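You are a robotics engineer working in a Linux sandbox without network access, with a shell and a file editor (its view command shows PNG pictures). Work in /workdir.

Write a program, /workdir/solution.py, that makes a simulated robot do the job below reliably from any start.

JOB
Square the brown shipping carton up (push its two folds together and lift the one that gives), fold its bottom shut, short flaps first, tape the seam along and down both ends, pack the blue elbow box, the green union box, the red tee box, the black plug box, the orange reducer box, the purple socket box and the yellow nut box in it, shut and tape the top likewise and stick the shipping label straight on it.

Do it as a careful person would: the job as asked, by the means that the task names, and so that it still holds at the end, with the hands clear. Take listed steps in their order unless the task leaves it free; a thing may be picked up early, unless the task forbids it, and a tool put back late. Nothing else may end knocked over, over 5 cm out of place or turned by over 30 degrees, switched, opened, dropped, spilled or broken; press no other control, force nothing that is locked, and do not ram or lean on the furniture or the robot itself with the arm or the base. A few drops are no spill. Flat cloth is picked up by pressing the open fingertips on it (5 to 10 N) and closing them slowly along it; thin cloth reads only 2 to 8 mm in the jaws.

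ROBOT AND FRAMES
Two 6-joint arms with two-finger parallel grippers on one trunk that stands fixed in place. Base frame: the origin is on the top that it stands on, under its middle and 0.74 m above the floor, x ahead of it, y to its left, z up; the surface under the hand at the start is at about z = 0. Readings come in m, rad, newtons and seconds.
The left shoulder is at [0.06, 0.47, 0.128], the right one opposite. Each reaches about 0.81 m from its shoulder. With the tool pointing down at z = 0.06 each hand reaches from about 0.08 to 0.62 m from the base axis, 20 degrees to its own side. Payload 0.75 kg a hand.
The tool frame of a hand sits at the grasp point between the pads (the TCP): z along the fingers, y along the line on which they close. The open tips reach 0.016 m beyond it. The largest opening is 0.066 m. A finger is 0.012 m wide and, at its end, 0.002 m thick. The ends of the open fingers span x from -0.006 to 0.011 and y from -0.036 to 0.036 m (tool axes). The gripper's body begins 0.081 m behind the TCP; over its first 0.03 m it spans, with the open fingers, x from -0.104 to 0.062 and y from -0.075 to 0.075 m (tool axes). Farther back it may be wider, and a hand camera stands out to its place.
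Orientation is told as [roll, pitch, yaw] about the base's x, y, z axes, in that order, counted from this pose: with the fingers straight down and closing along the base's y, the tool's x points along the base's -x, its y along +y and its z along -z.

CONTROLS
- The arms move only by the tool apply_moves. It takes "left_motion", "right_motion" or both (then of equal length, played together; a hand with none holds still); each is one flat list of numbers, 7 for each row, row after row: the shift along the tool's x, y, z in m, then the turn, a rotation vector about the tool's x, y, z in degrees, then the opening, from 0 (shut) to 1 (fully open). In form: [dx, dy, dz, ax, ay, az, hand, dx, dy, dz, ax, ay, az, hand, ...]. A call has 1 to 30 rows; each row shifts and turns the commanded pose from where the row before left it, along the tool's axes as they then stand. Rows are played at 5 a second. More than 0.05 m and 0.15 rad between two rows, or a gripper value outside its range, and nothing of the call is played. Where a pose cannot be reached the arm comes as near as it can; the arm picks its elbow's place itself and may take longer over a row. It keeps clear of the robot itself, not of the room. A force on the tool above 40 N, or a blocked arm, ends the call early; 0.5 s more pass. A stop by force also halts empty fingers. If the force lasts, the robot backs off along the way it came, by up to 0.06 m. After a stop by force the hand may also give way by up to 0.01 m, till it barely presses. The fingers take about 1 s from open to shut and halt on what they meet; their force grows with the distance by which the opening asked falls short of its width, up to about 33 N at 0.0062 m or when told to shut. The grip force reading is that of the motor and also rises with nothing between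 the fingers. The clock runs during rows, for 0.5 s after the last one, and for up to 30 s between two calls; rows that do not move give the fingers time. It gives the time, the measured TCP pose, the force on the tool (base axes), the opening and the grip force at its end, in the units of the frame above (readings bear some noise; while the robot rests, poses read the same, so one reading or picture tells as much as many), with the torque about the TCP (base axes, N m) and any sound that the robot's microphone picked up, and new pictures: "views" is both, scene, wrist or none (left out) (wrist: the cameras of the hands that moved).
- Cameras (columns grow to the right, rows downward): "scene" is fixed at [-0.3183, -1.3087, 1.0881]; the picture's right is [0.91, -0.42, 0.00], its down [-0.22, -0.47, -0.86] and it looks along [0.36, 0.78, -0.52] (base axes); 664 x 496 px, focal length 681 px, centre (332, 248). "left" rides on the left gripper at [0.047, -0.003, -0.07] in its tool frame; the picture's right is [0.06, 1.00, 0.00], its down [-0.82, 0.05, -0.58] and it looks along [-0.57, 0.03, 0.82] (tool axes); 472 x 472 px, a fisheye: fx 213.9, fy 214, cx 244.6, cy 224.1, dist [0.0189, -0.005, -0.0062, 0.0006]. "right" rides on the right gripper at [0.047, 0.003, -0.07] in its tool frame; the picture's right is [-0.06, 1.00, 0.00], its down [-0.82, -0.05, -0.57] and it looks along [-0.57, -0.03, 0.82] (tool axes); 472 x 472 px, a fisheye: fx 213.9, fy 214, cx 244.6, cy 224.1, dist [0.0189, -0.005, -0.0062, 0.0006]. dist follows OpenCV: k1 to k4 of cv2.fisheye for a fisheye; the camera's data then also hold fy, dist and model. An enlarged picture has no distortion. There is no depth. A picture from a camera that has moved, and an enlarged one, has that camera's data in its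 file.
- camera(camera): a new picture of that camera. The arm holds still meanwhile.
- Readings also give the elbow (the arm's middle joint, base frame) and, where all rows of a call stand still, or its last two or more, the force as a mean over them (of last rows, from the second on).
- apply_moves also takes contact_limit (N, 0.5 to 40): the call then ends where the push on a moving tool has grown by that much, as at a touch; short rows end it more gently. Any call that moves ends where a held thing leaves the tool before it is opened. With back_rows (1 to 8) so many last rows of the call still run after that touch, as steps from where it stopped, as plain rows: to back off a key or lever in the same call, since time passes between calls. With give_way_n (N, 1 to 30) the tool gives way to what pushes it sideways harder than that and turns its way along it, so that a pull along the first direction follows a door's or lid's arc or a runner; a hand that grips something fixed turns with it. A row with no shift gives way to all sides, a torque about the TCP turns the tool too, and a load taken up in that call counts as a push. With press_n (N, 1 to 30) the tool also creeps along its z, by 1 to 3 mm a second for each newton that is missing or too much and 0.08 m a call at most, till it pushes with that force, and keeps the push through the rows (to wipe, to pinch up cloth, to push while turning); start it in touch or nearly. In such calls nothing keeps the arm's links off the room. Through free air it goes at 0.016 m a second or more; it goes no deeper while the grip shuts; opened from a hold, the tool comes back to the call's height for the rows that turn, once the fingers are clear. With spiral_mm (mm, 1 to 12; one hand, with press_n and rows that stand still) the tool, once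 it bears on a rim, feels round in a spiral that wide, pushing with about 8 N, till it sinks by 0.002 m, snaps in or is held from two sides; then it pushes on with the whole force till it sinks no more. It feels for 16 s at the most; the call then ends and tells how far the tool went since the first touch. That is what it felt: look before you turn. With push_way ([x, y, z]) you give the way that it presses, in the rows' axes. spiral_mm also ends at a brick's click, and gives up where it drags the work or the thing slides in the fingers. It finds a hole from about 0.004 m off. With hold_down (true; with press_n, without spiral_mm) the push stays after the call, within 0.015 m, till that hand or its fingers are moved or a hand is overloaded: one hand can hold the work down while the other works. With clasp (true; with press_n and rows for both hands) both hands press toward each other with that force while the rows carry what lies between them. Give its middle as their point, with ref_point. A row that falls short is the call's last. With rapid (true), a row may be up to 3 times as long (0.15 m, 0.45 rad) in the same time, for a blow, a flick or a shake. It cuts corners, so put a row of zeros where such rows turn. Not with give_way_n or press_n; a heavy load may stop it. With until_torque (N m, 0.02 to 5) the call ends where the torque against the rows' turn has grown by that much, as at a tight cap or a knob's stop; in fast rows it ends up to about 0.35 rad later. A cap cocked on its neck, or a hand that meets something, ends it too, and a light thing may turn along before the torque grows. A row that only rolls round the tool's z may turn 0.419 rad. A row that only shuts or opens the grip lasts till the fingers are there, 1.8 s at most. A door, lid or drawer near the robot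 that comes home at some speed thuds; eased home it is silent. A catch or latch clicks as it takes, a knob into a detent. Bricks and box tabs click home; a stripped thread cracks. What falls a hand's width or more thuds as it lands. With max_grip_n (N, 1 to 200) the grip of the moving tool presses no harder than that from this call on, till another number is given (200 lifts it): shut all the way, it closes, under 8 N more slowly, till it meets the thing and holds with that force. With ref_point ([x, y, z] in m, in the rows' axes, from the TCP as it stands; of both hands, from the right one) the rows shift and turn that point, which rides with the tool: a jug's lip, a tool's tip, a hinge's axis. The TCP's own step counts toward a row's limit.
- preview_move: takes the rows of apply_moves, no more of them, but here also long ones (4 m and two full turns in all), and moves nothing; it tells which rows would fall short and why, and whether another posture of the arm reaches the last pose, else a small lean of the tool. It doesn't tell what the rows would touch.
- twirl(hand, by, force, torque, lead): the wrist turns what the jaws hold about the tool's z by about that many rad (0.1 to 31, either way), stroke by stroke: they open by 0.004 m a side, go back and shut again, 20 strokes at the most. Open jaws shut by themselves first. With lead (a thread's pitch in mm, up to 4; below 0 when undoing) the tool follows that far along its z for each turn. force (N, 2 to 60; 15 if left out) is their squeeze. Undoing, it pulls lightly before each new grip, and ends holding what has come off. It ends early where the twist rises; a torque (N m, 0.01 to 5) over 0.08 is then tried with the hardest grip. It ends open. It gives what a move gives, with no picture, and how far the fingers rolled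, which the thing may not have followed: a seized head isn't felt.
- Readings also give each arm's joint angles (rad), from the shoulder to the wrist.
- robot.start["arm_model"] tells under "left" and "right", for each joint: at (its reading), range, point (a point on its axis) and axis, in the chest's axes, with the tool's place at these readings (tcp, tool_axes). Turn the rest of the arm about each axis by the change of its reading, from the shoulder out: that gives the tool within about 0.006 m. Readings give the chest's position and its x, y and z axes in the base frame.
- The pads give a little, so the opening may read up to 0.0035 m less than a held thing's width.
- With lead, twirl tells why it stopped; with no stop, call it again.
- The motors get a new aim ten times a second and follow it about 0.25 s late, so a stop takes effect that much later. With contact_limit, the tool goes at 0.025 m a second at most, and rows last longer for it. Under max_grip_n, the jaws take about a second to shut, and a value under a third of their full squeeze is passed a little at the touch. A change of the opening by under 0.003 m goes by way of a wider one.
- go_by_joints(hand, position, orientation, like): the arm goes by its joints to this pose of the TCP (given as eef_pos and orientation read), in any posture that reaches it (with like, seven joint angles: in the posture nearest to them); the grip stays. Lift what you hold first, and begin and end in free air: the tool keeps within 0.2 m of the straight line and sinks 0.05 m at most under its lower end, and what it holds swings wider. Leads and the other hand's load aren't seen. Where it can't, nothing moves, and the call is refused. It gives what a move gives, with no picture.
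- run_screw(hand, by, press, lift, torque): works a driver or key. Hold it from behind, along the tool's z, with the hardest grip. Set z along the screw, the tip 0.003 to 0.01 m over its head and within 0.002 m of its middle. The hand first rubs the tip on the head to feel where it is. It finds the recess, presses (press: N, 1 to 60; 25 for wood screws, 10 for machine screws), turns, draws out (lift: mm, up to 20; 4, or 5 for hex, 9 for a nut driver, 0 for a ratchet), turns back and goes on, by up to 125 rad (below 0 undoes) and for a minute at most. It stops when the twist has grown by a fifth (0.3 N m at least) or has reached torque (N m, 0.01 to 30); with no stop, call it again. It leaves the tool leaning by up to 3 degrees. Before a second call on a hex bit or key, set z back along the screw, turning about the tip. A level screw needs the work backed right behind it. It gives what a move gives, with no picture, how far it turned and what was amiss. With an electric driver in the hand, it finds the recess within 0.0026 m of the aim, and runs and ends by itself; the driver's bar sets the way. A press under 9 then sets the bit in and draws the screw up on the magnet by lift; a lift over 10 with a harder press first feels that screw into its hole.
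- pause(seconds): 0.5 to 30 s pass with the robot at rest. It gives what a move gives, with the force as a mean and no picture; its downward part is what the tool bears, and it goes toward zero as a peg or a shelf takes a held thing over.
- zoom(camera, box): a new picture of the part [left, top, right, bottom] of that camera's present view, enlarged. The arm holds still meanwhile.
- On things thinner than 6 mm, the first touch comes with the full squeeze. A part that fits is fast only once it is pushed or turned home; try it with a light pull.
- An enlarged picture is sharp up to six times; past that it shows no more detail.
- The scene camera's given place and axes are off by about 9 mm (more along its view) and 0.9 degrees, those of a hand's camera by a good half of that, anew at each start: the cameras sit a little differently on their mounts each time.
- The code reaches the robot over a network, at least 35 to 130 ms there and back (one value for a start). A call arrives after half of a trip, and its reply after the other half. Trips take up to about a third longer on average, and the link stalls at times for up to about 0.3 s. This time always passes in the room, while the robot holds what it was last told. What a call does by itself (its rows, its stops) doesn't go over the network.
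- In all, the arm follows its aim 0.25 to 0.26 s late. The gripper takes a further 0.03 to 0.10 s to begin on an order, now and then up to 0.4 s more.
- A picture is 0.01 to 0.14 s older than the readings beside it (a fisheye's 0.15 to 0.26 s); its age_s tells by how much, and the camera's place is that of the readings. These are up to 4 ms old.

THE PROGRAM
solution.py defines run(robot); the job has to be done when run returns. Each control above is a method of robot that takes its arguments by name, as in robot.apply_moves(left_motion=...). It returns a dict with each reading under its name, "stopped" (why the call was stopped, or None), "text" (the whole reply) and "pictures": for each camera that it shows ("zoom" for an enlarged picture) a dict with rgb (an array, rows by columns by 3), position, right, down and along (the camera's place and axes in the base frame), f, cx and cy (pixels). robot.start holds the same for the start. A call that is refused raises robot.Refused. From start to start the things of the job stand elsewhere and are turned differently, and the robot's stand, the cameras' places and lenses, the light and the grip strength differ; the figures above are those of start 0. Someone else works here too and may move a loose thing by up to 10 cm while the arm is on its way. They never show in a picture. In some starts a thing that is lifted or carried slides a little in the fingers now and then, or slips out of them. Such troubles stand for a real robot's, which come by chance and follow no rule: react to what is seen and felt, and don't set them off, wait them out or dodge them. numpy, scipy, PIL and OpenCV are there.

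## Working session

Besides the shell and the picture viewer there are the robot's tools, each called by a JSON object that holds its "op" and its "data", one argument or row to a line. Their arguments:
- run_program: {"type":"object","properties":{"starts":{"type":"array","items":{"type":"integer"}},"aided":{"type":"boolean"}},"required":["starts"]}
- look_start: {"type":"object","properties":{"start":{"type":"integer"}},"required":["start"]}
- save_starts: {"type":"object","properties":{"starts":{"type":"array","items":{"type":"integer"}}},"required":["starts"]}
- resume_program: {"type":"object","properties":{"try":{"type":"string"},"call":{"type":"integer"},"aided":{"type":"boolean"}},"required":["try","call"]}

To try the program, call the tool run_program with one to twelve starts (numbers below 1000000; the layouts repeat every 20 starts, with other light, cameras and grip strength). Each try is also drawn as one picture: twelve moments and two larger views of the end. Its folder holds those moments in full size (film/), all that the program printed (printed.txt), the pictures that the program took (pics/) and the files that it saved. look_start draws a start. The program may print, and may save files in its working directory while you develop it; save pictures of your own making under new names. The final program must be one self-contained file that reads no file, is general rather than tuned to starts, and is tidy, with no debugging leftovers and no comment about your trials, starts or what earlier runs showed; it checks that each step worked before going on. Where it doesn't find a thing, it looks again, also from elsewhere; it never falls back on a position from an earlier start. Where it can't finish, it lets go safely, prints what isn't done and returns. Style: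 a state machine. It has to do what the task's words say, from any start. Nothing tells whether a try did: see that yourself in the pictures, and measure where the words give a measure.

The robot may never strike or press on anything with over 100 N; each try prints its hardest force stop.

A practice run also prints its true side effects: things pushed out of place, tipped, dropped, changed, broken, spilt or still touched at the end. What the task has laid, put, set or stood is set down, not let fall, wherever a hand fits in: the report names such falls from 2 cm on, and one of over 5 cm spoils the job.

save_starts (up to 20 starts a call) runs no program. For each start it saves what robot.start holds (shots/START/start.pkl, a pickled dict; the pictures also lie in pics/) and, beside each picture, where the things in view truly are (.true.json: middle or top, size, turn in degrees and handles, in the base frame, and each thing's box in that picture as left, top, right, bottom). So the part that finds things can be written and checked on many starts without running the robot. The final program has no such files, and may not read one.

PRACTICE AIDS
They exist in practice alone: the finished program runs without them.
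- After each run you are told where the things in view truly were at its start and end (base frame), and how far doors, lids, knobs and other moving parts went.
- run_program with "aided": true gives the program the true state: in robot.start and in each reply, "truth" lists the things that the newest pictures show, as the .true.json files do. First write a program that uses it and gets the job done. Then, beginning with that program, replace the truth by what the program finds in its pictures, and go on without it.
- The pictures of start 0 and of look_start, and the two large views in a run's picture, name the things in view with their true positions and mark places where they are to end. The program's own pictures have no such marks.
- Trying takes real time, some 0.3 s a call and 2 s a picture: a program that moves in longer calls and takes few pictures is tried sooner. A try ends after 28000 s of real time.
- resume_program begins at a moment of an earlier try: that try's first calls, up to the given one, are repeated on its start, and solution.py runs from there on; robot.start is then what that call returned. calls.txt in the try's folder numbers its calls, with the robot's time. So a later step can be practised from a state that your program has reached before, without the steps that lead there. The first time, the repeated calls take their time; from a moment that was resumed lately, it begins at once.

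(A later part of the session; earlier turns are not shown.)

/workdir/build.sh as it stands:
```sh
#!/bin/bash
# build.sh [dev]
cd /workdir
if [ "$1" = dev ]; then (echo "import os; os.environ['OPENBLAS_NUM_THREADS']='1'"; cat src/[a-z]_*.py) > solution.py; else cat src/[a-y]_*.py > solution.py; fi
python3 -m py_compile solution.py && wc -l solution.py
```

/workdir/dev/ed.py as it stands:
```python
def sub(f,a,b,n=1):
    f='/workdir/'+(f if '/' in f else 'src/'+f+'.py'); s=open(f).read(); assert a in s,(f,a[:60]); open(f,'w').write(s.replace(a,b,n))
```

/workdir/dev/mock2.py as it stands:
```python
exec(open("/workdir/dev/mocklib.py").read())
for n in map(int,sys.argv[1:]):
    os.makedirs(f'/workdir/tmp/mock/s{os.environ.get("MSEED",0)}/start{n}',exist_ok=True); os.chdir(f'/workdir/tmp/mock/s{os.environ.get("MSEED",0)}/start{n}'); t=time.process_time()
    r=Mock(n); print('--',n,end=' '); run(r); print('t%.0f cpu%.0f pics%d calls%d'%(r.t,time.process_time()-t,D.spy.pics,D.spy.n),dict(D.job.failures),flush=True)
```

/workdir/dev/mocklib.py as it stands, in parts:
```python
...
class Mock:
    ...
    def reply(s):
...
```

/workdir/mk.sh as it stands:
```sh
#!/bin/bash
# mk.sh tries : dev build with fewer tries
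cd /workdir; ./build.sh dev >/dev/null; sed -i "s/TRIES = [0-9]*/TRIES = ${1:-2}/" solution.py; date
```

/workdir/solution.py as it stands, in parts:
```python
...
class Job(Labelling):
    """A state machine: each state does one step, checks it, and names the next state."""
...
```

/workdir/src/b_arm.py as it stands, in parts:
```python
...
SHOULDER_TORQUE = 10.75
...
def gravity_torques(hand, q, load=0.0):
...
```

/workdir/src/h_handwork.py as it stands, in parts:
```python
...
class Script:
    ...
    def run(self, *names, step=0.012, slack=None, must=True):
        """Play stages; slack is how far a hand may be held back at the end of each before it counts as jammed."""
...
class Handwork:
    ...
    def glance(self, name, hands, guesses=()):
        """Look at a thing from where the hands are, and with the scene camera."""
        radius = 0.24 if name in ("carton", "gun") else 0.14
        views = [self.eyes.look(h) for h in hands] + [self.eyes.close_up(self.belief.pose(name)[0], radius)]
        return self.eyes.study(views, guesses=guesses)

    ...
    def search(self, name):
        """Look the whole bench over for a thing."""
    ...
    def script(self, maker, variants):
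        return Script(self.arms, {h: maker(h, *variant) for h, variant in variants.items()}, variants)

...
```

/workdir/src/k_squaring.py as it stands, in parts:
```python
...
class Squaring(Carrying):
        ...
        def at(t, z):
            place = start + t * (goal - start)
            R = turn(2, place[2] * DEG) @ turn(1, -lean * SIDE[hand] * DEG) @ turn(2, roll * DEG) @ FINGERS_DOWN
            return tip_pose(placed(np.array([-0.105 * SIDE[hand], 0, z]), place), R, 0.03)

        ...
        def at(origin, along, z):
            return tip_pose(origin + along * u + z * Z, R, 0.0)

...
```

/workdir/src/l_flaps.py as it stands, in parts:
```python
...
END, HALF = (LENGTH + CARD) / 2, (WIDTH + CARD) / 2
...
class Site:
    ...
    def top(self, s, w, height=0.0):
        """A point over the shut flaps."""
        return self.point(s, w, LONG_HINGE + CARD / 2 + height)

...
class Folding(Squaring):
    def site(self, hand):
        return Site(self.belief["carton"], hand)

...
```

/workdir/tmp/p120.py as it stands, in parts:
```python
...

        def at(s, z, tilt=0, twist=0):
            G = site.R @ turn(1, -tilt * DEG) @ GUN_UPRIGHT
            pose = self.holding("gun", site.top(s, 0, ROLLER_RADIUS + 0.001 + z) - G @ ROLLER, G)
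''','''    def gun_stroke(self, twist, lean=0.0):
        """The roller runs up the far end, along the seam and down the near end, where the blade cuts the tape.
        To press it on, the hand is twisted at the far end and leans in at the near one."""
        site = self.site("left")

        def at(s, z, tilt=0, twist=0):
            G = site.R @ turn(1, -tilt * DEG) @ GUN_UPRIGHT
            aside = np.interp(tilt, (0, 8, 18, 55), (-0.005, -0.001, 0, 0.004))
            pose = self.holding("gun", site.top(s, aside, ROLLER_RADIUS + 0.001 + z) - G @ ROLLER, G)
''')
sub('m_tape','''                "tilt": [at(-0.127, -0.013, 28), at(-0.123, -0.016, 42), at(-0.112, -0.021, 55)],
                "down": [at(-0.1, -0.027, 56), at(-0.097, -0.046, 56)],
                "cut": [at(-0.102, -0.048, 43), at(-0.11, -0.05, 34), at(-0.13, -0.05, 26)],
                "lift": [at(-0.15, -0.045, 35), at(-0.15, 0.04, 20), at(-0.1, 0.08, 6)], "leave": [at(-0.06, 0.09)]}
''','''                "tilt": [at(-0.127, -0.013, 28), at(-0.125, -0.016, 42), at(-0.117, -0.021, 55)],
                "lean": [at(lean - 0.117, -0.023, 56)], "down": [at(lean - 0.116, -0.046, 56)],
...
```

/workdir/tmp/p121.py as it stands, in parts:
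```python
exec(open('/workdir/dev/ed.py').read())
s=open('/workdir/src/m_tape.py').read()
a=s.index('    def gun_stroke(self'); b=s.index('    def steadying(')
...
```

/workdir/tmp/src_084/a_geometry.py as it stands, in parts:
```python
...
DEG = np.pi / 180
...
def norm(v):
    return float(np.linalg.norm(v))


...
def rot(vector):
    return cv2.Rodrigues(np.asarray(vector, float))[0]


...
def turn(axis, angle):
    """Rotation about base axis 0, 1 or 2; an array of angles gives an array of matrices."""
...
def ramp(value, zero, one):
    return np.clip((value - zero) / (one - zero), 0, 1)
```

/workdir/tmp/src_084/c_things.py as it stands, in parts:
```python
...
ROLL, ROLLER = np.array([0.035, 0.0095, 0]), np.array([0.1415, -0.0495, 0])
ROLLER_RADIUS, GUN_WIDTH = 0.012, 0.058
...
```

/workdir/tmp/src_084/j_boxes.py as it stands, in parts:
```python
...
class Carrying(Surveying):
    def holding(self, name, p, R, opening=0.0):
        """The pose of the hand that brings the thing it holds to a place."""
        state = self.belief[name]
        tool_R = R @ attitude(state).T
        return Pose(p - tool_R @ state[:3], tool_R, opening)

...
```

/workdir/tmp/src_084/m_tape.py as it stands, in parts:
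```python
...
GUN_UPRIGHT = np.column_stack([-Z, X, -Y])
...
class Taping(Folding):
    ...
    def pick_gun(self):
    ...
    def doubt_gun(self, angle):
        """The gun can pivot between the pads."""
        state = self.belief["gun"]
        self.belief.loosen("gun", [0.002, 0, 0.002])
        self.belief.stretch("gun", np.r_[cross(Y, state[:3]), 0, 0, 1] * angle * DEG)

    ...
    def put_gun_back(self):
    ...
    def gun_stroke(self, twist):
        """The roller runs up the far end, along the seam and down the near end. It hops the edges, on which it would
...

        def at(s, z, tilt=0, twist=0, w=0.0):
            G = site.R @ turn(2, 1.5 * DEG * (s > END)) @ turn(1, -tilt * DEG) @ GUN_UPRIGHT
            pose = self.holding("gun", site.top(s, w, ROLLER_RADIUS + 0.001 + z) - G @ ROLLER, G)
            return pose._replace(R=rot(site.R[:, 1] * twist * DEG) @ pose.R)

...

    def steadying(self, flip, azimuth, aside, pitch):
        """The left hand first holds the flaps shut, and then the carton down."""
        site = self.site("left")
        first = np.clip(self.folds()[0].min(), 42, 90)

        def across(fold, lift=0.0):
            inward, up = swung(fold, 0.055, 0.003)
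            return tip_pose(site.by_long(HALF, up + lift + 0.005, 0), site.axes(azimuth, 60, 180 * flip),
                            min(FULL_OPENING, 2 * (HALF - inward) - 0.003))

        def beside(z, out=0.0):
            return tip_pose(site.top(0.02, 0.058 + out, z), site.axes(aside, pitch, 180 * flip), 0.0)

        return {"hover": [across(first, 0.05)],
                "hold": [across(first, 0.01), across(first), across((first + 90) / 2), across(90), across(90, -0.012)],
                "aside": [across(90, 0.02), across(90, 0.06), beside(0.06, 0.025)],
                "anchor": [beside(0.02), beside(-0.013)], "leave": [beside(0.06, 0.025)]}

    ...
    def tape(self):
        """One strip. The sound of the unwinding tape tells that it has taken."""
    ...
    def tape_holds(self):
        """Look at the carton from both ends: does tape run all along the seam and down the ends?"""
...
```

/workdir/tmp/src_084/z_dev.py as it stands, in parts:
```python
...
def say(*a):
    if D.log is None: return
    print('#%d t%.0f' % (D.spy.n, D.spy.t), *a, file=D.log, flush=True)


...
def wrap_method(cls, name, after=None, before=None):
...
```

View /workdir/runs/089_start38/film.png

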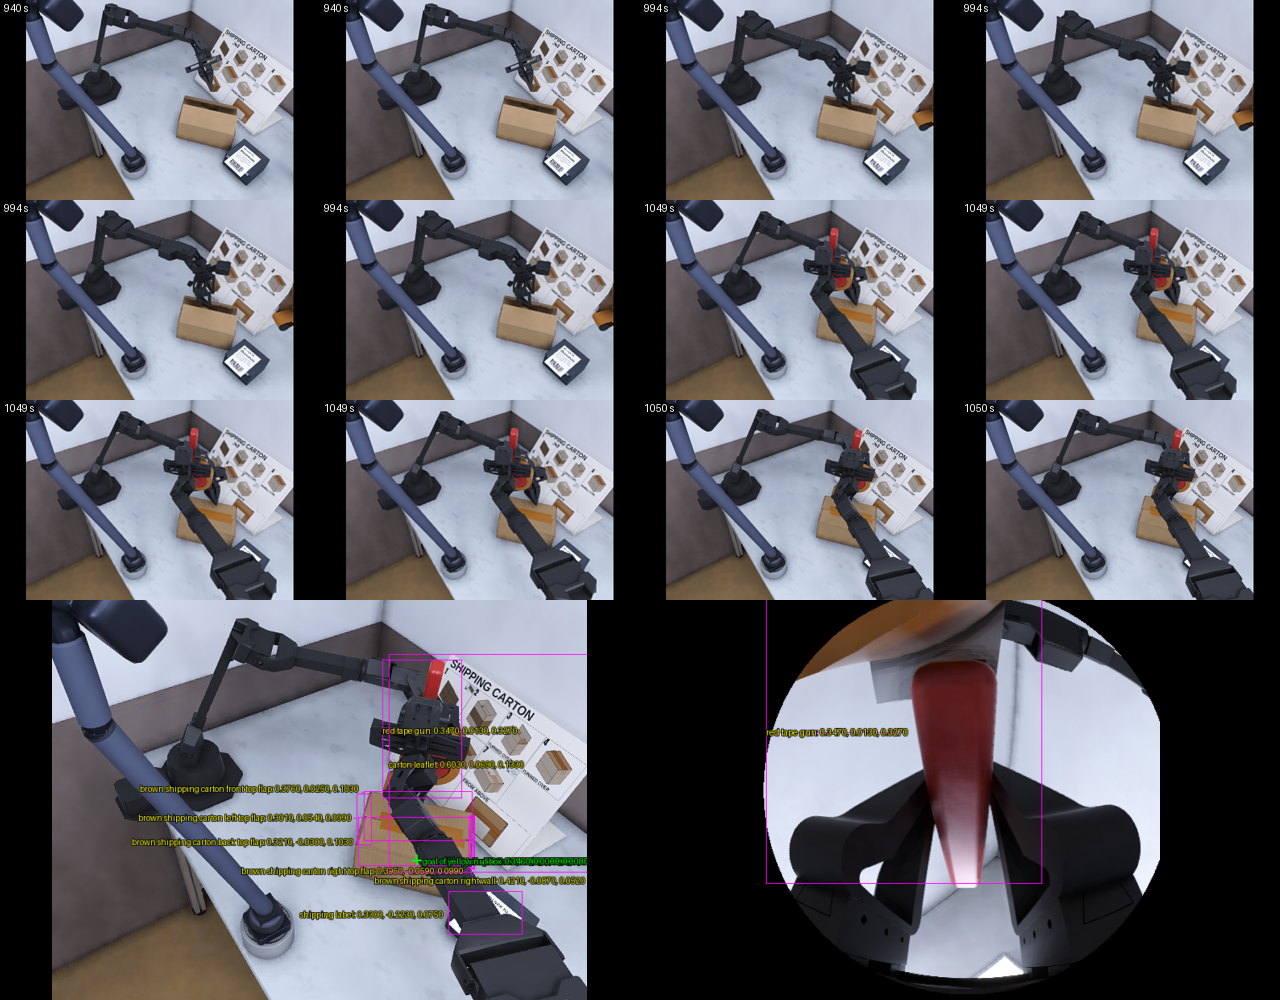

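```bash
cd /workdir && cat > tmp/twists2.py <<'EOF'
import glob,re,sys,os,numpy as np
for r in sorted(glob.glob('/workdir/runs/08[349]_start*')):
    out=[];cur=None;az=0;rip=False
    for l in open(r+'/log.txt'):
        m=re.search(r'carton \[.*?\] \[\s*(\S+)',l)
        if m: az=np.radians(int(m[1]))
        if '===== tape' in l: cur=[];out.append(cur)
        elif '=====' in l: cur=None
        elif cur is not None:
            m=re.search(r' (lower|stick|touch) roller\[\s*(\S+)\s+(\S+)\s+(\S+)\] rot\[\s*(\S+)\s+(\S+)\s+(\S+)\] r\[\s*(\S+)\s+(\S+)\s+(\S+)\] w(\d+)',l)
            if m and len(cur)<9: cur.append('%s %.0f,%s'%(m[1][0],int(m[8])*np.cos(az)+int(m[9])*np.sin(az),m[10]))
            if 'rip' in l and not any('RIP' in c for c in cur): cur.append('RIP')
    g=''
    try:
        t=open(r+'/calls.txt').read()
    except: t=''
    for c in out[:3]: print(os.path.basename(r),' | '.join(c))
EOF
python3 tmp/twists2.py; head -c 600 runs/084_start38/calls.txt; ls runs/084_start38 | grep -v ck_
```

```text
1 0.9 s go_by_joints
2 2.4 s apply_moves
3 3.2 s go_by_joints
4 4.6 s apply_moves
5 4.7 s zoom
6 8.8 s apply_moves
7 8.9 s camera
8 14.7 s apply_moves
9 14.7 s camera
10 21.5 s apply_moves
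11 23.9 s apply_moves
12 24.0 s camera
13 30.8 s apply_moves
14 33.6 s apply_moves
15 33.7 s camera
16 40.4 s apply_moves
17 42.3 s apply_moves
18 42.4 s camera
19 48.1 s apply_moves
20 48.2 s camera
21 52.2 s apply_moves
22 52.3 s camera
23 55.5 s apply_moves
24 55.6 s camera
25 57.3 s apply_moves
26 57.4 s camera
27 58.9 s apply_moves
28 61.8 s apply_moves
29 61.9 s camera
30 64.4 s apply_moves
31 64.4 s ccalls.txt
film
film.png
ft.txt
log.txt
looks
pics
printed.txt
solution.pyTraceback (most recent call last):
  File "/workdir/tmp/twists2.py", line 6, in <module>
    if m: az=np.radians(int(m[1]))
                        ~~~^^^^^^
ValueError: invalid literal for int() with base 10: '-91.'
```

```bash
cd /workdir && sed -i 's/np.radians(int(m\[1\]))/np.radians(float(m[1]))/' tmp/twists2.py && python3 tmp/twists2.py
```

```text
083_start10 l -1,-5 | t 3,-7 | RIP | s 6,-7
083_start11 l 1,-3 | t 4,-4 | s 7,-4 | RIP | s 8,-4
083_start12 l -1,-5 | t 4,-7 | s 7,-6 | RIP | s 7,-7
083_start14 l 1,-4 | t 4,-6 | s 8,-6 | RIP | s 8,-6
083_start14 l 0,-5 | t 5,-4 | s 7,-4 | s 8,-4 | RIP | s 8,-5
083_start15 l -1,-4 | t 2,-4 | RIP | s 6,-3
083_start16 l 0,-8 | t 6,-6 | RIP | s 10,-6
083_start16 l 0,-4 | t 6,-3 | RIP | s 11,-6
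083_start17 l 1,-6 | RIP | t 5,-8 | s 9,-9
083_start17 l 0,-4 | t 4,-5 | RIP | s 9,-7
083_start18 l 1,-6 | t 4,-8 | RIP | s 8,-6
083_start19 l 0,-3 | t 4,-4 | RIP | s 8,-4
084_start20 l -1,-5 | t 2,-5 | RIP | s 8,-4
084_start20 l 1,-2 | t 3,-7 | RIP | s 8,-3
084_start22 l -1,-5 | t 4,-6 | RIP | s 9,-5
084_start22 l 3,-4 | t 4,-4 | RIP | s 11,-3
084_start23 l -0,-4 | t 3,-2 | RIP | s 5,-4
084_start23 l 0,-3 | t 5,-4 | RIP | s 6,-5
084_start30 l 1,-5 | t 3,-8 | RIP | s 6,-4
084_start30 l 0,-3 | t 4,-6 | RIP | s 7,-5
084_start31 l -1,-4 | t 4,-5 | s 6,-3 | RIP | s 6,-3
084_start31 l 1,-2 | t 4,-3 | s 8,-2 | RIP | s 8,0
084_start31 l -1,-5 | t 3,-5 | s 7,-8 | RIP | s 8,-5
084_start32 l 2,-5 | t 5,-7 | RIP | s 13,-5
084_start32 l -1,-3 | t 5,-3 | RIP | s 6,-5
084_start33 l -1,-5 | RIP | t 4,-8 | s 7,-3
084_start33 l 2,-3 | t 5,-1 | RIP | s 9,-3
084_start34 l -1,-3 | t 4,-3 | RIP | s 6,-2
084_start34 l 0,-5 | t 3,-4 | RIP | s 7,-3
084_start35 l 0,-5 | t 4,-5 | RIP | s 7,-2
084_start38 l -1,-6 | t 1,-4 | s 4,-4 | s 4,-2 | RIP | s 5,0
084_start38 l -1,-5 | t 4,-4 | s 7,-3 | s 7,0 | s 7,1 | s 9,1 | s 7,0 | s 11,0 | t 2,-4
084_start38 l -1,-5 | t 2,-5 | s 6,-4 | s 7,-1 | s 6,-1 | s 8,-2 | s 9,-1 | s 10,-3 | t 0,-5
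084_start39 l -2,-5 | t 1,-5 | RIP | s 4,-4
084_start39 l 1,-3 | t 4,-3 | RIP | s 8,-4
089_start38 RIP | l 2,-4 | t 4,-2 | s 6,-2 | s 6,0 | s 8,1 | s 7,3
```

```bash
cd /workdir && cat > tmp/t3.py <<'EOF'
exec(open('/workdir/dev/head.py').read())
for r in sorted(glob.glob('/workdir/runs/08[0349]_start*'))+sorted(glob.glob('/workdir/runs/09*_start*')):
    if not os.path.exists(r+'/ft.txt'): continue
    d=np.loadtxt(r+'/ft.txt'); d=d[(d[:,1]==1)&(d[:,2]>0.3)]
    if not len(d): continue
    g=gravity_torques('right',d[:,3:9],0.35)[:,1]
    groups=np.split(np.arange(len(d)),np.flatnonzero(np.diff(d[:,0])>12)+1)
    L=open(r+'/log.txt').read()
    print(os.path.basename(r),['%d:%.2f F%.0f%s'%(d[k[g[k].argmax()],0],g[k].max(),np.linalg.norm(d[k,15:18],axis=1).max(),'S'*any(('#%d t'%n in l and 'STOP' in l) for n in d[k,0] for l in L.split('\n'))) for k in groups])
EOF
python3 tmp/t3.py
```

```text
084_start20 ['319:9.49 F21', '570:10.37 F22']
084_start22 ['278:9.37 F22', '557:10.70 F24']
084_start23 ['304:10.55 F25S', '335:7.58 F18', '647:11.64 F29S']
084_start30 ['237:9.62 F22', '496:10.09 F22']
084_start31 ['257:8.95 F20', '518:11.10 F24S', '586:11.42 F25S']
084_start32 ['234:8.99 F21', '557:11.37 F35S']
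084_start33 ['243:9.78 F20', '524:10.44 F23']
084_start34 ['292:9.81 F23', '548:10.72 F23']
084_start35 ['195:9.39 F19']
084_start38 ['283:9.74 F22', '560:7.87 F18', '607:7.83 F18', '654:7.60 F16', '707:7.80 F16']
084_start39 ['221:8.83 F20', '625:11.56 F23S']
089_start38 ['537:7.49 F15', '582:10.89 F26']
```

```bash
cd /workdir && cat > tmp/p156.py <<'EOF'
import sys; sys.path.insert(0,'/workdir/dev')
from ed import sub
sub('b_arm','SHOULDER_TORQUE = 10.75','SHOULDER_TORQUE = 10.95')
sub('f_arms','0.25 * (SHOULDER_TORQUE','0.2 * (SHOULDER_TORQUE')
sub('n_turning','if ease < 0.35 or self.cramped:','if ease < (0.45 if jobs[0] == "tape" else 0.35) or self.cramped:')
sub('m_tape','np.array([-0.053, -0.017, 0]), 0.046','np.array([-0.054, -0.017, -0.005]), 0.046')
sub('m_tape','''            return at(s, -0.01, tilt, w=-0.012)

        return {"hover": [at(0.17, 0.06)], "hold": [], "lower": [at(0.15, 0, 4), at(0.141, -0.052, 8)],
                "touch": [at(0.12, -0.052, 8)], "stick": [at(0.12, -0.052, 8, twist), at(0.12, -0.049, 8, twist)],
                "climb": [at(0.12, -0.048, 8, twist + 3), at(0.12, -0.011, 8, twist + 3), at(0.114, 0.014, 3)],
''','''            return at(s, -0.01, tilt, w=-0.003)

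        def on_wall(z, twist):
            return at(0.12, z, 14, twist, w=-0.0007 * twist)

        return {"hover": [at(0.17, 0.06)], "hold": [], "lower": [at(0.15, 0, 6), at(0.141, -0.052, 14)],
                "touch": [on_wall(-0.052, 0)], "stick": [on_wall(-0.052, twist), on_wall(-0.049, twist)],
                "climb": [on_wall(-0.048, twist + 2), on_wall(-0.013, twist + 6), at(0.116, 0.014, 5, w=-0.007)],
''')
sub('m_tape','''        script.run("climb", "edge", step=0.008)
        self.eyes.sealed, self.eyes.doubts = True, []
''','''        script.run("climb", step=0.008)
        self.eyes.sealed, self.eyes.doubts = True, []
        self.doubt_gun(6)
        self.glance("gun", ["right"])
        script.stages["right"] = self.gun_stroke(twist)
        script.run("edge", step=0.008)
''')
sub('z_dev',"""        wrap_method(Taping, 'tape_cover',""","""        wrap_method(Taping, 'pick_gun', lambda j, *a: say('   grasp', j.arms.reply['right_grasp_force']))
        wrap_method(Taping, 'tape_cover',""")
EOF
python3 tmp/p156.py; cat > dev/extra.py <<'EOF'
def _do(self):
    global SHOULDER_TORQUE; SHOULDER_TORQUE = 11.6
    self.put_gun_back()
    self.pick_gun()
    try: self.tape()
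    except Trouble as t: say('FAILED', t)
    self.put_gun_back()
    self.tape_holds()
    return 'done'
Job.do_tape = _do
EOF
./mk.sh 2
```

```text
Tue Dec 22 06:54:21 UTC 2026
```

{"op": "resume_program", "data": {
  "try": "084_start38",
  "call": 530,
  "aided": true
}}

```text
start 38: the program ran to its end; ended at 1084 s after 68 calls; force stops 1, the hardest at 40 N; side effects: none; picture: runs/090_start38/film.png
truly, at the start (base frame, m): brown shipping carton middle [0.332, 0.102, 0.002], turned -83.0 degrees; blue elbow box middle [0.578, 0.381, 0.018], turned -113.0 degrees; brown shipping carton inside top [0.287, 0.096, 0.079], turned -83.0 degrees; green union box middle [0.096, 0.302, 0.018], turned -29.0 degrees; red tee box middle [0.288, 0.373, 0.018], turned -111.0 degrees; black plug box middle [0.376, 0.433, 0.018], turned 132.0 degrees; orange reducer box middle [0.237, 0.264, 0.018], turned 14.0 degrees; purple socket box middle [0.242, 0.517, 0.018], turned -142.0 degrees; yellow nut box middle [0.378, 0.3, 0.018], turned 43.0 degrees; shipping label middle [0.33, -0.223, 0.075], turned -85.0 degrees; red tape gun middle [0.465, -0.431, 0.029], turned -5.0 degrees; label feeder middle [0.356, -0.221, 0.038], turned -85.0 degrees; brown shipping carton left wall middle [0.327, 0.137, 0.008], turned to 2.0 degrees (shut 90.0, open 0.0); brown shipping carton left bottom flap middle [0.243, 0.126, 0.008], turned to 0.0 degrees (shut 90.0, open 0.0); brown shipping carton left top flap middle [0.412, 0.147, 0.008], turned to 0.0 degrees (shut 90.0, open 0.0); brown shipping carton front bottom flap middle [0.243, 0.091, 0.002], turned to 0.0 degrees (shut 90.0, open 0.0)
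truly, at the end (base frame, m): brown shipping carton middle [0.405, 0.05, 0.052], turned -49.0 degrees; shipping label middle [0.33, -0.223, 0.075], turned -85.0 degrees; brown shipping carton right top flap middle [0.395, -0.059, 0.099], turned to 89.8 degrees (shut 90.0, open 0.0); brown shipping carton left top flap middle [0.301, 0.054, 0.099], turned to 89.8 degrees (shut 90.0, open 0.0); brown shipping carton right wall middle [0.421, -0.087, 0.052], turned to 87.6 degrees (shut 90.0, open 0.0); brown shipping carton left wall middle [0.275, 0.082, 0.052], turned to 87.6 degrees (shut 90.0, open 0.0); label feeder middle [0.356, -0.221, 0.038], turned -85.0 degrees; brown shipping carton back top flap middle [0.321, -0.03, 0.103], turned to 89.9 degrees (shut 90.0, open 0.0); brown shipping carton front top flap middle [0.376, 0.025, 0.103], turned to 90.1 degrees (shut 90.0, open 0.0); brown shipping carton back wall middle [0.292, -0.055, 0.052], turned to 92.4 degrees (shut 90.0, open 0.0); carton leaflet middle [0.603, 0.069, 0.133], turned -91.0 degrees; red tape gun middle [0.47, -0.432, 0.029], turned -10.0 degrees
truly, parts that move: brown shipping carton left wall turns from 90 (shut) to 0 (open) degrees: 2 at the start, 2 to 87.6 on the way, 87.6 at the end; brown shipping carton left bottom flap turns from 90 (shut) to 0 (open) degrees: 0 at the start, 0 to 0 on the way, 0 at the end; brown shipping carton left top flap turns from 90 (shut) to 0 (open) degrees: 0 at the start, 0 to 90 on the way, 89.8 at the end; brown shipping carton front bottom flap turns from 90 (shut) to 0 (open) degrees: 0 at the start, 0 to 90 on the way, 90 at the end; brown shipping carton front top flap turns from 90 (shut) to 0 (open) degrees: 52.8 at the start, 52.8 to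 90.3 on the way, 90.1 at the end; brown shipping carton back top flap turns from 90 (shut) to 0 (open) degrees: 52.8 at the start, 52.8 to 90.3 on the way, 89.9 at the end; brown shipping carton right top flap turns from 90 (shut) to 0 (open) degrees: 88.7 at the start, 88.7 to 90 on the way, 89.8 at the end; brown shipping carton right wall turns from 90 (shut) to 0 (open) degrees: 87.6 at the start, 87.6 to 87.6 on the way, 87.6 at the end
Not done: tape the top, stick the label on straight and flat
```

```bash
cd /workdir && sed 's/TRUE.*//' runs/090_start38/log.txt | cut -c1-170 | tail -n +14
```

```text
#545 t964       carton [356  -2  53] [-49   0   0] sk92 up[53 88 53 86] | 
#545 t964   go r 1.13 [-4, -80, 0] q[-0.   0.4  1.4  0.1  1.7 -2.9]
#549 t970 look rs 0.2s car 183/192 
#549 t970       carton [356  -2  53] [-49   0   0] sk92 up[53 88 53 86] | 
#550 t973    down  r[ 0 -1  5] w45 
#551 t975    straighten  r[-3  0  3] w34 
#554 t986    lift roller[ 399 -267  -35] rot[-19  -7  41] r[-4 -3 -1] w22 
#554 t986    grasp 22.4
#554 t986   go l 0.98 [0, 0, -50, 45] q[-1.   0.3  1.3  0.1  1.  -0.2] r 0.68 [14] q[ 0.6  0.1  1.9 -0.2 -0.9  0.2]
#561 t1002 look rls 0.3s car 246/251 gun 100/153[8,0,0] 
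#561 t1002       carton [356  -2  53] [-50   0   0] sk92 up[53 88 53 84] | 
#562 t1006    hold roller[165  28  62] rot[7 1 2] l[ 0 -2 11] w40 
#563 t1008    lower roller[140   0 -43] rot[  0 -13   1] r[ 0 -1 -4] w22 
#564 t1009    touch roller[127   0 -42] rot[  0 -15   0] r[ 3 -3 -3] w22 
#565 t1010    stick roller[128   3 -41] rot[  2 -14  -1] r[ 5 -6 -4] w23 
#566 t1012    stick roller[127   6 -41] rot[  4 -14  -1] r[ 5 -6 -3] w23 
#567 t1012    stick roller[128   9 -41] rot[  6 -13  -1] r[ 5 -7 -3] w24 
#568 t1014     apply_moves   heard: rip
#568 t1014    stick roller[103  39 -31] rot[ 11   0 -23] r[ 5 -7 -2] w26 
#569 t1016     apply_moves   heard: rip
#569 t1016    climb roller[120  25  17] rot[ 9 -6  1] r[ 0 -2 -2] w22 
#571 t1016 look rs 0.2s car 92/103 gun 98/117[,8,-1,-1] fee 14/22 
#571 t1016       carton [356  -2  53] [-49   0   0] sk91 up[90 89 90 89] | 
#572 t1020     apply_moves   heard: rip
#572 t1020    edge roller[74  0 12] rot[1 1 0] r[ 0 -3  8] w22 
#573 t1023    aside roller[68 -6 11] rot[1 1 0] l[ 0  3 -4] w0 
#574 t1027     apply_moves   heard: rip, rip, rip
#574 t1027    along roller[-84  -6  11] rot[1 1 0] r[ 2 -5  9] w22 
#575 t1030    anchor roller[-85  -5  11] rot[1 1 0] l[ 1 -4 18] w0 
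#576 t1034     apply_moves   heard: rip
#576 t1034    over roller[-124  -12    5] rot[  0 -18   0] r[ 1 -4  4] w22 
#577 t1037    tilt roller[-156  -13   -7] rot[ -2 -34   1] r[ 0 -1 -7] w22 
#578 t1040    meet roller[-132  -15  -15] rot[ -2 -50   1] r[-1 -2 -6] w22 
#579 t1042     apply_moves   heard: rip, rip
#579 t1042    down roller[-131  -14  -47] rot[ -2 -51   4] r[-7  0 -5] w28 
#580 t1044    off roller[-171  -11  -58] rot[ -1 -40   2] r[ 1 -2 -8] w28 
#581 t1045     apply_moves STOP stopped in row 4 (right hand): the force on the tool passed its limit at 40 N (the readings are from after the stop); the commanded pose i
#581 t1045 FAILED a move was stopped: stopped in row 4 (right hand): the force on the tool passed its limit at 40 N (the readings are from after the stop); the commanded 
#581 t1045   go r 0.80 [-4, 0, 90] q[ 0.5  0.5  1.6 -0.7  2.  -2.3]
#582 t1053     apply_moves   heard: snap
#587 t1070 look rs 0.4s car 109/124 gun 39/44[7,0,1] 
#587 t1070       carton [356  -1  53] [-49   0   0] sk93 up[90 89 90 89] | 
#588 t1076    down roller[ 543 -146  -67] rot[-43 -98  93] r[ 4  5 12] w22 
#589 t1077    open  r[ 5  6 12] w46 
#590 t1079    leave  r[ 0  2 13] w46 
#592 t1079 look rs 0.4s car 116/136 
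#592 t1079       carton [356  -1  53] [-50   0   0] sk93 up[89 89 90 88] | 
#592 t1079   go l 0.95  q[-1.2 -0.3  2.   0.2  0.9 -0.4] r 0.80  q[ 0.5  0.4  1.1  0.5  1.6 -1.4]
#598 t1084 look lrs 0.2s car 256/279 gun 11/16 
#598 t1084       carton [356  -1  53] [-50   0   0] sk93 up[89 89 90 88] | 
#598 t1084    cover [1. 1. 1.]
#598 t1084 END cpu 6 pics 22 real 185 {}
```

```bash
cd /workdir && cat > tmp/p157.py <<'EOF'
import sys; sys.path.insert(0,'/workdir/dev')
from ed import sub
s=open('/workdir/src/m_tape.py').read()
a=s.index('        def at(s, z, tilt=0, twist=0, w=0.0):'); b=s.index('    def steadying')
s=s[:a]+'''        def at(s, z, tilt=0, twist=0):
            w = 0.002 + 0.005 * ramp(s, -0.08, -0.13)
            G = site.R @ turn(2, 1.5 * DEG * (s > END)) @ turn(1, -tilt * DEG) @ GUN_UPRIGHT
            pose = self.holding("gun", site.top(s, w, ROLLER_RADIUS + 0.001 + z) - G @ ROLLER, G)
            return pose._replace(R=rot(site.R[:, 1] * twist * DEG) @ pose.R)

        return {"hover": [at(0.17, 0.06)], "hold": [], "lower": [at(0.15, 0, 6), at(0.141, -0.052, 14)],
                "touch": [at(0.12, -0.052, 14)], "stick": [at(0.12, -0.052, 14, twist), at(0.12, -0.049, 14, twist)],
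                "climb": [at(0.12, -0.048, 14, twist + 2), at(0.12, -0.013, 14, twist + 5), at(0.114, 0.014, 5)],
                "edge": [at(0.096, 0.015), at(0.093, -0.012), at(0.075, -0.012)], "aside": [],
                "along": [at(-0.08, -0.012)], "anchor": [], "over": [at(-0.103, -0.012, 12), at(-0.118, -0.012, 18)],
                "tilt": [at(-0.132, -0.008, 26), at(-0.146, -0.008, 36)],
                "meet": [at(-0.14, -0.011, 52), at(-0.122, -0.014, 52)],
                "down": [at(-0.122, -0.014, 52, -twist - 4), at(-0.122, -0.046, 52, -twist - 4)],
                "off": [at(-0.134, -0.03, 52, -twist / 2)],
                "tear": [at(-0.15, 0.04, 25), at(-0.11, 0.08, 6)], "leave": [at(-0.06, 0.09)]}

'''+s[b:]
open('/workdir/src/m_tape.py','w').write(s)
EOF
grep -n "def ramp" -A4 src/a_geometry.py; grep -h " edge \| along \| over \| tilt " runs/084_start{20,22,30,34}/log.txt | sed 's/TRUE.*//' | cut -c1-90 | head -32
```

```text
111:def ramp(value, zero, one):
112-    return np.clip((value - zero) / (one - zero), 0, 1)
113-
114-
#161 t261    over  l[ 0  2 -2] w0 
#167 t278    over  l[ 0  0 -1] w0 
#311 t578    edge roller[78 -4 13] rot[ 4  0 -1] r[-2 -6 13] w22 
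#313 t586    along roller[-80  -2  12] rot[ 3  1 -1] r[ 2 -4 13] w22 
#315 t592    over roller[-120   -3    7] rot[  2 -17   0] r[-1 -1  8] w22 
#316 t595    tilt roller[-146   -1   -7] rot[ -2 -35   0] r[ 1  2 -6] w22 
#562 t1042    edge roller[81  4 12] rot[ 5  0 -1] r[ 2 -3 11] w22 
#564 t1050    along roller[-80  -2  12] rot[ 4  1 -1] r[ 1 -3 12] w22 
#566 t1056    over roller[-121   -6    4] rot[  3 -18   0] r[-1  0  6] w22 
#567 t1059    tilt roller[-145   -4   -6] rot[ -1 -36   1] r[ 1  1 -6] w22 
#150 t238    over  l[ 0  1 -1] w0 
#156 t254    over  l[ 0  2 -1] w0 
#270 t492    edge roller[76 -1 13] rot[5 1 0] r[-2 -8 14] w22 
#272 t500    along roller[-79  -1  13] rot[4 2 0] r[ 2 -7 15] w22 
#274 t506    over roller[-120   -4    7] rot[  3 -17   0] r[ 0 -3 11] w22 
#275 t509    tilt roller[-148   -7   -9] rot[ -2 -35   1] r[ 0  0 -5] w22 
#549 t998    edge roller[80  0 13] rot[4 0 1] r[ 2 -5 11] w22 
#551 t1005    along roller[-78  -5  13] rot[4 1 1] r[ 3 -6 12] w22 
#553 t1011    over roller[-124  -10    4] rot[  4 -18   2] r[ 0 -3  6] w22 
#554 t1014    tilt roller[-149  -13   -8] rot[ -2 -36   2] r[ 1 -2 -8] w22 
#119 t205    over  l[ 1  3 -1] w0 
#125 t221    over  l[ 0  1 -3] w0 
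#229 t448    edge roller[79 -2 13] rot[ 5 -1 -1] r[-3 -5 13] w22 
#231 t456    along roller[-77   2  13] rot[ 5  0 -1] r[ 1 -4 14] w22 
#233 t462    over roller[-119   -2    7] rot[  3 -18   0] r[-1 -1 10] w22 
#234 t465    tilt roller[-146   -2   -6] rot[ -1 -36   0] r[-1  2 -5] w22 
#488 t900    edge roller[81 -1 12] rot[ 4 -1  0] r[ 1 -3  9] w22 
#490 t907    along roller[-77  -4  13] rot[4 0 0] r[ 1 -2 10] w22 
#492 t913    over roller[-121   -7    5] rot[  3 -18   0] r[-1  1  3] w22 
#493 t917    tilt roller[-147   -3   -2] rot[  0 -37   1] r[-1  1 -5] w22 
#174 t311    over  l[ 0  4 -1] w0 
#180 t328    over  l[-1  6  1] w0 
```

```bash
cd /workdir && python3 tmp/p157.py && : > dev/extra.py && ./build.sh dev && (MSEED=1 timeout 300 python3 dev/mock2.py 1 4 9 > tmp/mA.txt 2>&1 & MSEED=1 timeout 300 python3 dev/mock2.py 11 12 18 > tmp/mB.txt 2>&1; wait; cat tmp/mA.txt tmp/mB.txt | cut -c1-250); echo '{"truth":1,"snap":["peel","lay","draw","middle","tear"],"stop":[],"jolt":1,"seed":1}' > tmp/cfg.json; rm -rf tmp/src_091; cp -r src tmp/src_091; du -sh runs; df -h /workdir | tail -1; ./mk.sh 5
```

```text
3636 solution.py
-- 1 CRASH KeyError('right_grasp_force')
t355 cpu8 pics69 calls139 {}
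-- 4 CRASH KeyError('right_grasp_force')
t236 cpu4 pics38 calls84 {}
-- 9 CRASH KeyError('right_grasp_force')
t297 cpu6 pics59 calls118 {}
-- 11 CRASH KeyError('right_grasp_force')
t283 cpu6 pics54 calls107 {}
-- 12 CRASH KeyError('right_grasp_force')
t287 cpu13 pics59 calls116 {}
-- 18 CRASH KeyError('right_grasp_force')
t311 cpu31 pics65 calls124 {}
7.6G	runs
/dev/vda        252G  9.8G   72G  13% /
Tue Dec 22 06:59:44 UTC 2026
```

```bash
cd /workdir && sed -i "s/j.arms.reply\['right_grasp_force'\]/j.arms.reply.get('right_grasp_force')/" src/z_dev.py && ./build.sh dev && (MSEED=1 timeout 400 python3 dev/mock2.py 1 4 9 > tmp/mA.txt 2>&1 & MSEED=1 timeout 400 python3 dev/mock2.py 11 12 18 > tmp/mB.txt 2>&1; wait; cat tmp/mA.txt tmp/mB.txt | cut -c1-250); grep -h "place (" tmp/mock/s1/start{1,4,9,11,12,18}/log.txt | cut -c1-120; ./mk.sh 5
```

```text
3636 solution.py
-- 1 The carton is packed, sealed and labelled.
t934 cpu47 pics192 calls361 {}
-- 4 The carton is packed, sealed and labelled.
t860 cpu43 pics176 calls328 {}
-- 9 The carton is packed, sealed and labelled.
t908 cpu23 pics194 calls353 {}
-- 11 The carton is packed, sealed and labelled.
t853 cpu22 pics172 calls322 {}
-- 12 The carton is packed, sealed and labelled.
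t896 cpu32 pics187 calls344 {}
-- 18 The carton is packed, sealed and labelled.
t900 cpu71 pics194 calls350 {}
#4 t5    place ('fold', 'tape') [  0.31  -0.04 -50.  ] [0.79, 0.87] 1.5s
#167 t441    place ('fold', 'tape', 'pack') [  0.31  -0.04 -50.  ] [0.83, 0.56, 0.69] 31.4s
#4 t3    place ('fold', 'tape') [  0.31  -0.04 -50.  ] [0.81, 0.97] 1.3s
#111 t311    place ('fold', 'tape', 'pack') [  0.31  -0.04 -50.  ] [0.83, 0.55, 0.69] 29.8s
#260 t655    place ('tape',) [  0.31  -0.06 -54.  ] [0.78] 1.1s
#4 t3    place ('fold', 'tape') [  0.33  -0.02 -46.  ] [0.93, 0.87] 1.6s
#109 t270    place ('tape',) [  0.33  -0.02 -46.  ] [0.86] 1.0s
#152 t401    place ('fold', 'tape', 'pack') [  0.33  -0.02 -42.  ] [0.98, 0.9, 0.76] 5.9s
#287 t719    place ('tape',) [  0.33  -0.02 -42.  ] [0.86] 1.3s
#4 t3    place ('fold', 'tape') [  0.33  -0.04 -50.  ] [0.96, 0.86] 1.4s
#136 t376    place ('fold', 'tape', 'pack') [  0.33  -0.02 -42.  ] [0.98, 0.9, 0.76] 9.2s
#4 t3    place ('fold', 'tape') [  0.31   0.   -42.  ] [0.78, 0.7] 8.6s
#145 t380    place ('fold', 'tape', 'pack') [  0.33   0.   -38.  ] [0.82, 0.86, 0.76] 9.5s
#276 t695    place ('tape',) [  0.33   0.   -38.  ] [0.86] 1.6s
#4 t3    place ('fold', 'tape') [  0.29   0.   -42.  ] [0.79, 0.41] 24.2s
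#109 t278    place ('tape',) [  0.33   0.   -38.  ] [0.85] 1.4s
#151 t397    place ('fold', 'tape', 'pack') [  0.33   0.   -42.  ] [0.82, 0.33, 0.77] 27.9s
#284 t712    place ('tape',) [  0.31   0.   -42.  ] [0.37] 5.1s
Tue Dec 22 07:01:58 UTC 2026
```

```bash
cd /workdir && cat > tmp/p158.py <<'EOF'
import sys; sys.path.insert(0,'/workdir/dev')
from ed import sub
sub('m_tape','"meet": [at(-0.14, -0.011, 52)','"meet": [at(-0.134, -0.011, 49)')
sub('m_tape','"off": [at(-0.134, -0.03, 52, -twist / 2)]','"off": [at(-0.132, -0.03, 47, -twist / 2)]')
EOF
python3 tmp/p158.py && ./build.sh dev && (MSEED=1 timeout 400 python3 dev/mock2.py 1 4 > tmp/mA.txt 2>&1 & MSEED=1 timeout 400 python3 dev/mock2.py 18 > tmp/mB.txt 2>&1; wait; cat tmp/mA.txt tmp/mB.txt | cut -c1-250); grep -h "place (" tmp/mock/s1/start{1,4,18}/log.txt | cut -c1-120; rm -rf tmp/src_091; cp -r src tmp/src_091; ./mk.sh 5
```

```text
3636 solution.py
-- 1 The carton is packed, sealed and labelled.
t932 cpu19 pics192 calls361 {}
-- 4 The carton is packed, sealed and labelled.
t829 cpu16 pics176 calls327 {}
-- 18 The carton is packed, sealed and labelled.
t875 cpu49 pics188 calls344 {}
#4 t5    place ('fold', 'tape') [  0.31  -0.04 -50.  ] [0.79, 0.97] 1.4s
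#167 t441    place ('fold', 'tape', 'pack') [  0.31  -0.02 -46.  ] [0.83, 0.8, 0.76] 3.8s
#4 t3    place ('fold', 'tape') [  0.31  -0.04 -54.  ] [0.81, 0.85] 1.1s
#111 t311    place ('fold', 'tape', 'pack') [  0.31  -0.02 -46.  ] [0.82, 0.83, 0.77] 3.6s
#251 t607    place ('fold', 'tape') [  0.31  -0.04 -50.  ] [0.84, 0.89] 1.2s
#4 t3    place ('fold', 'tape') [  0.29   0.   -42.  ] [0.79, 0.7] 13.4s
#146 t382    place ('fold', 'tape', 'pack') [  0.31   0.   -38.  ] [0.82, 0.8, 0.76] 18.5s
#278 t690    place ('tape',) [  0.31   0.   -38.  ] [0.82] 4.1s
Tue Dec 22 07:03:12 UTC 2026
```

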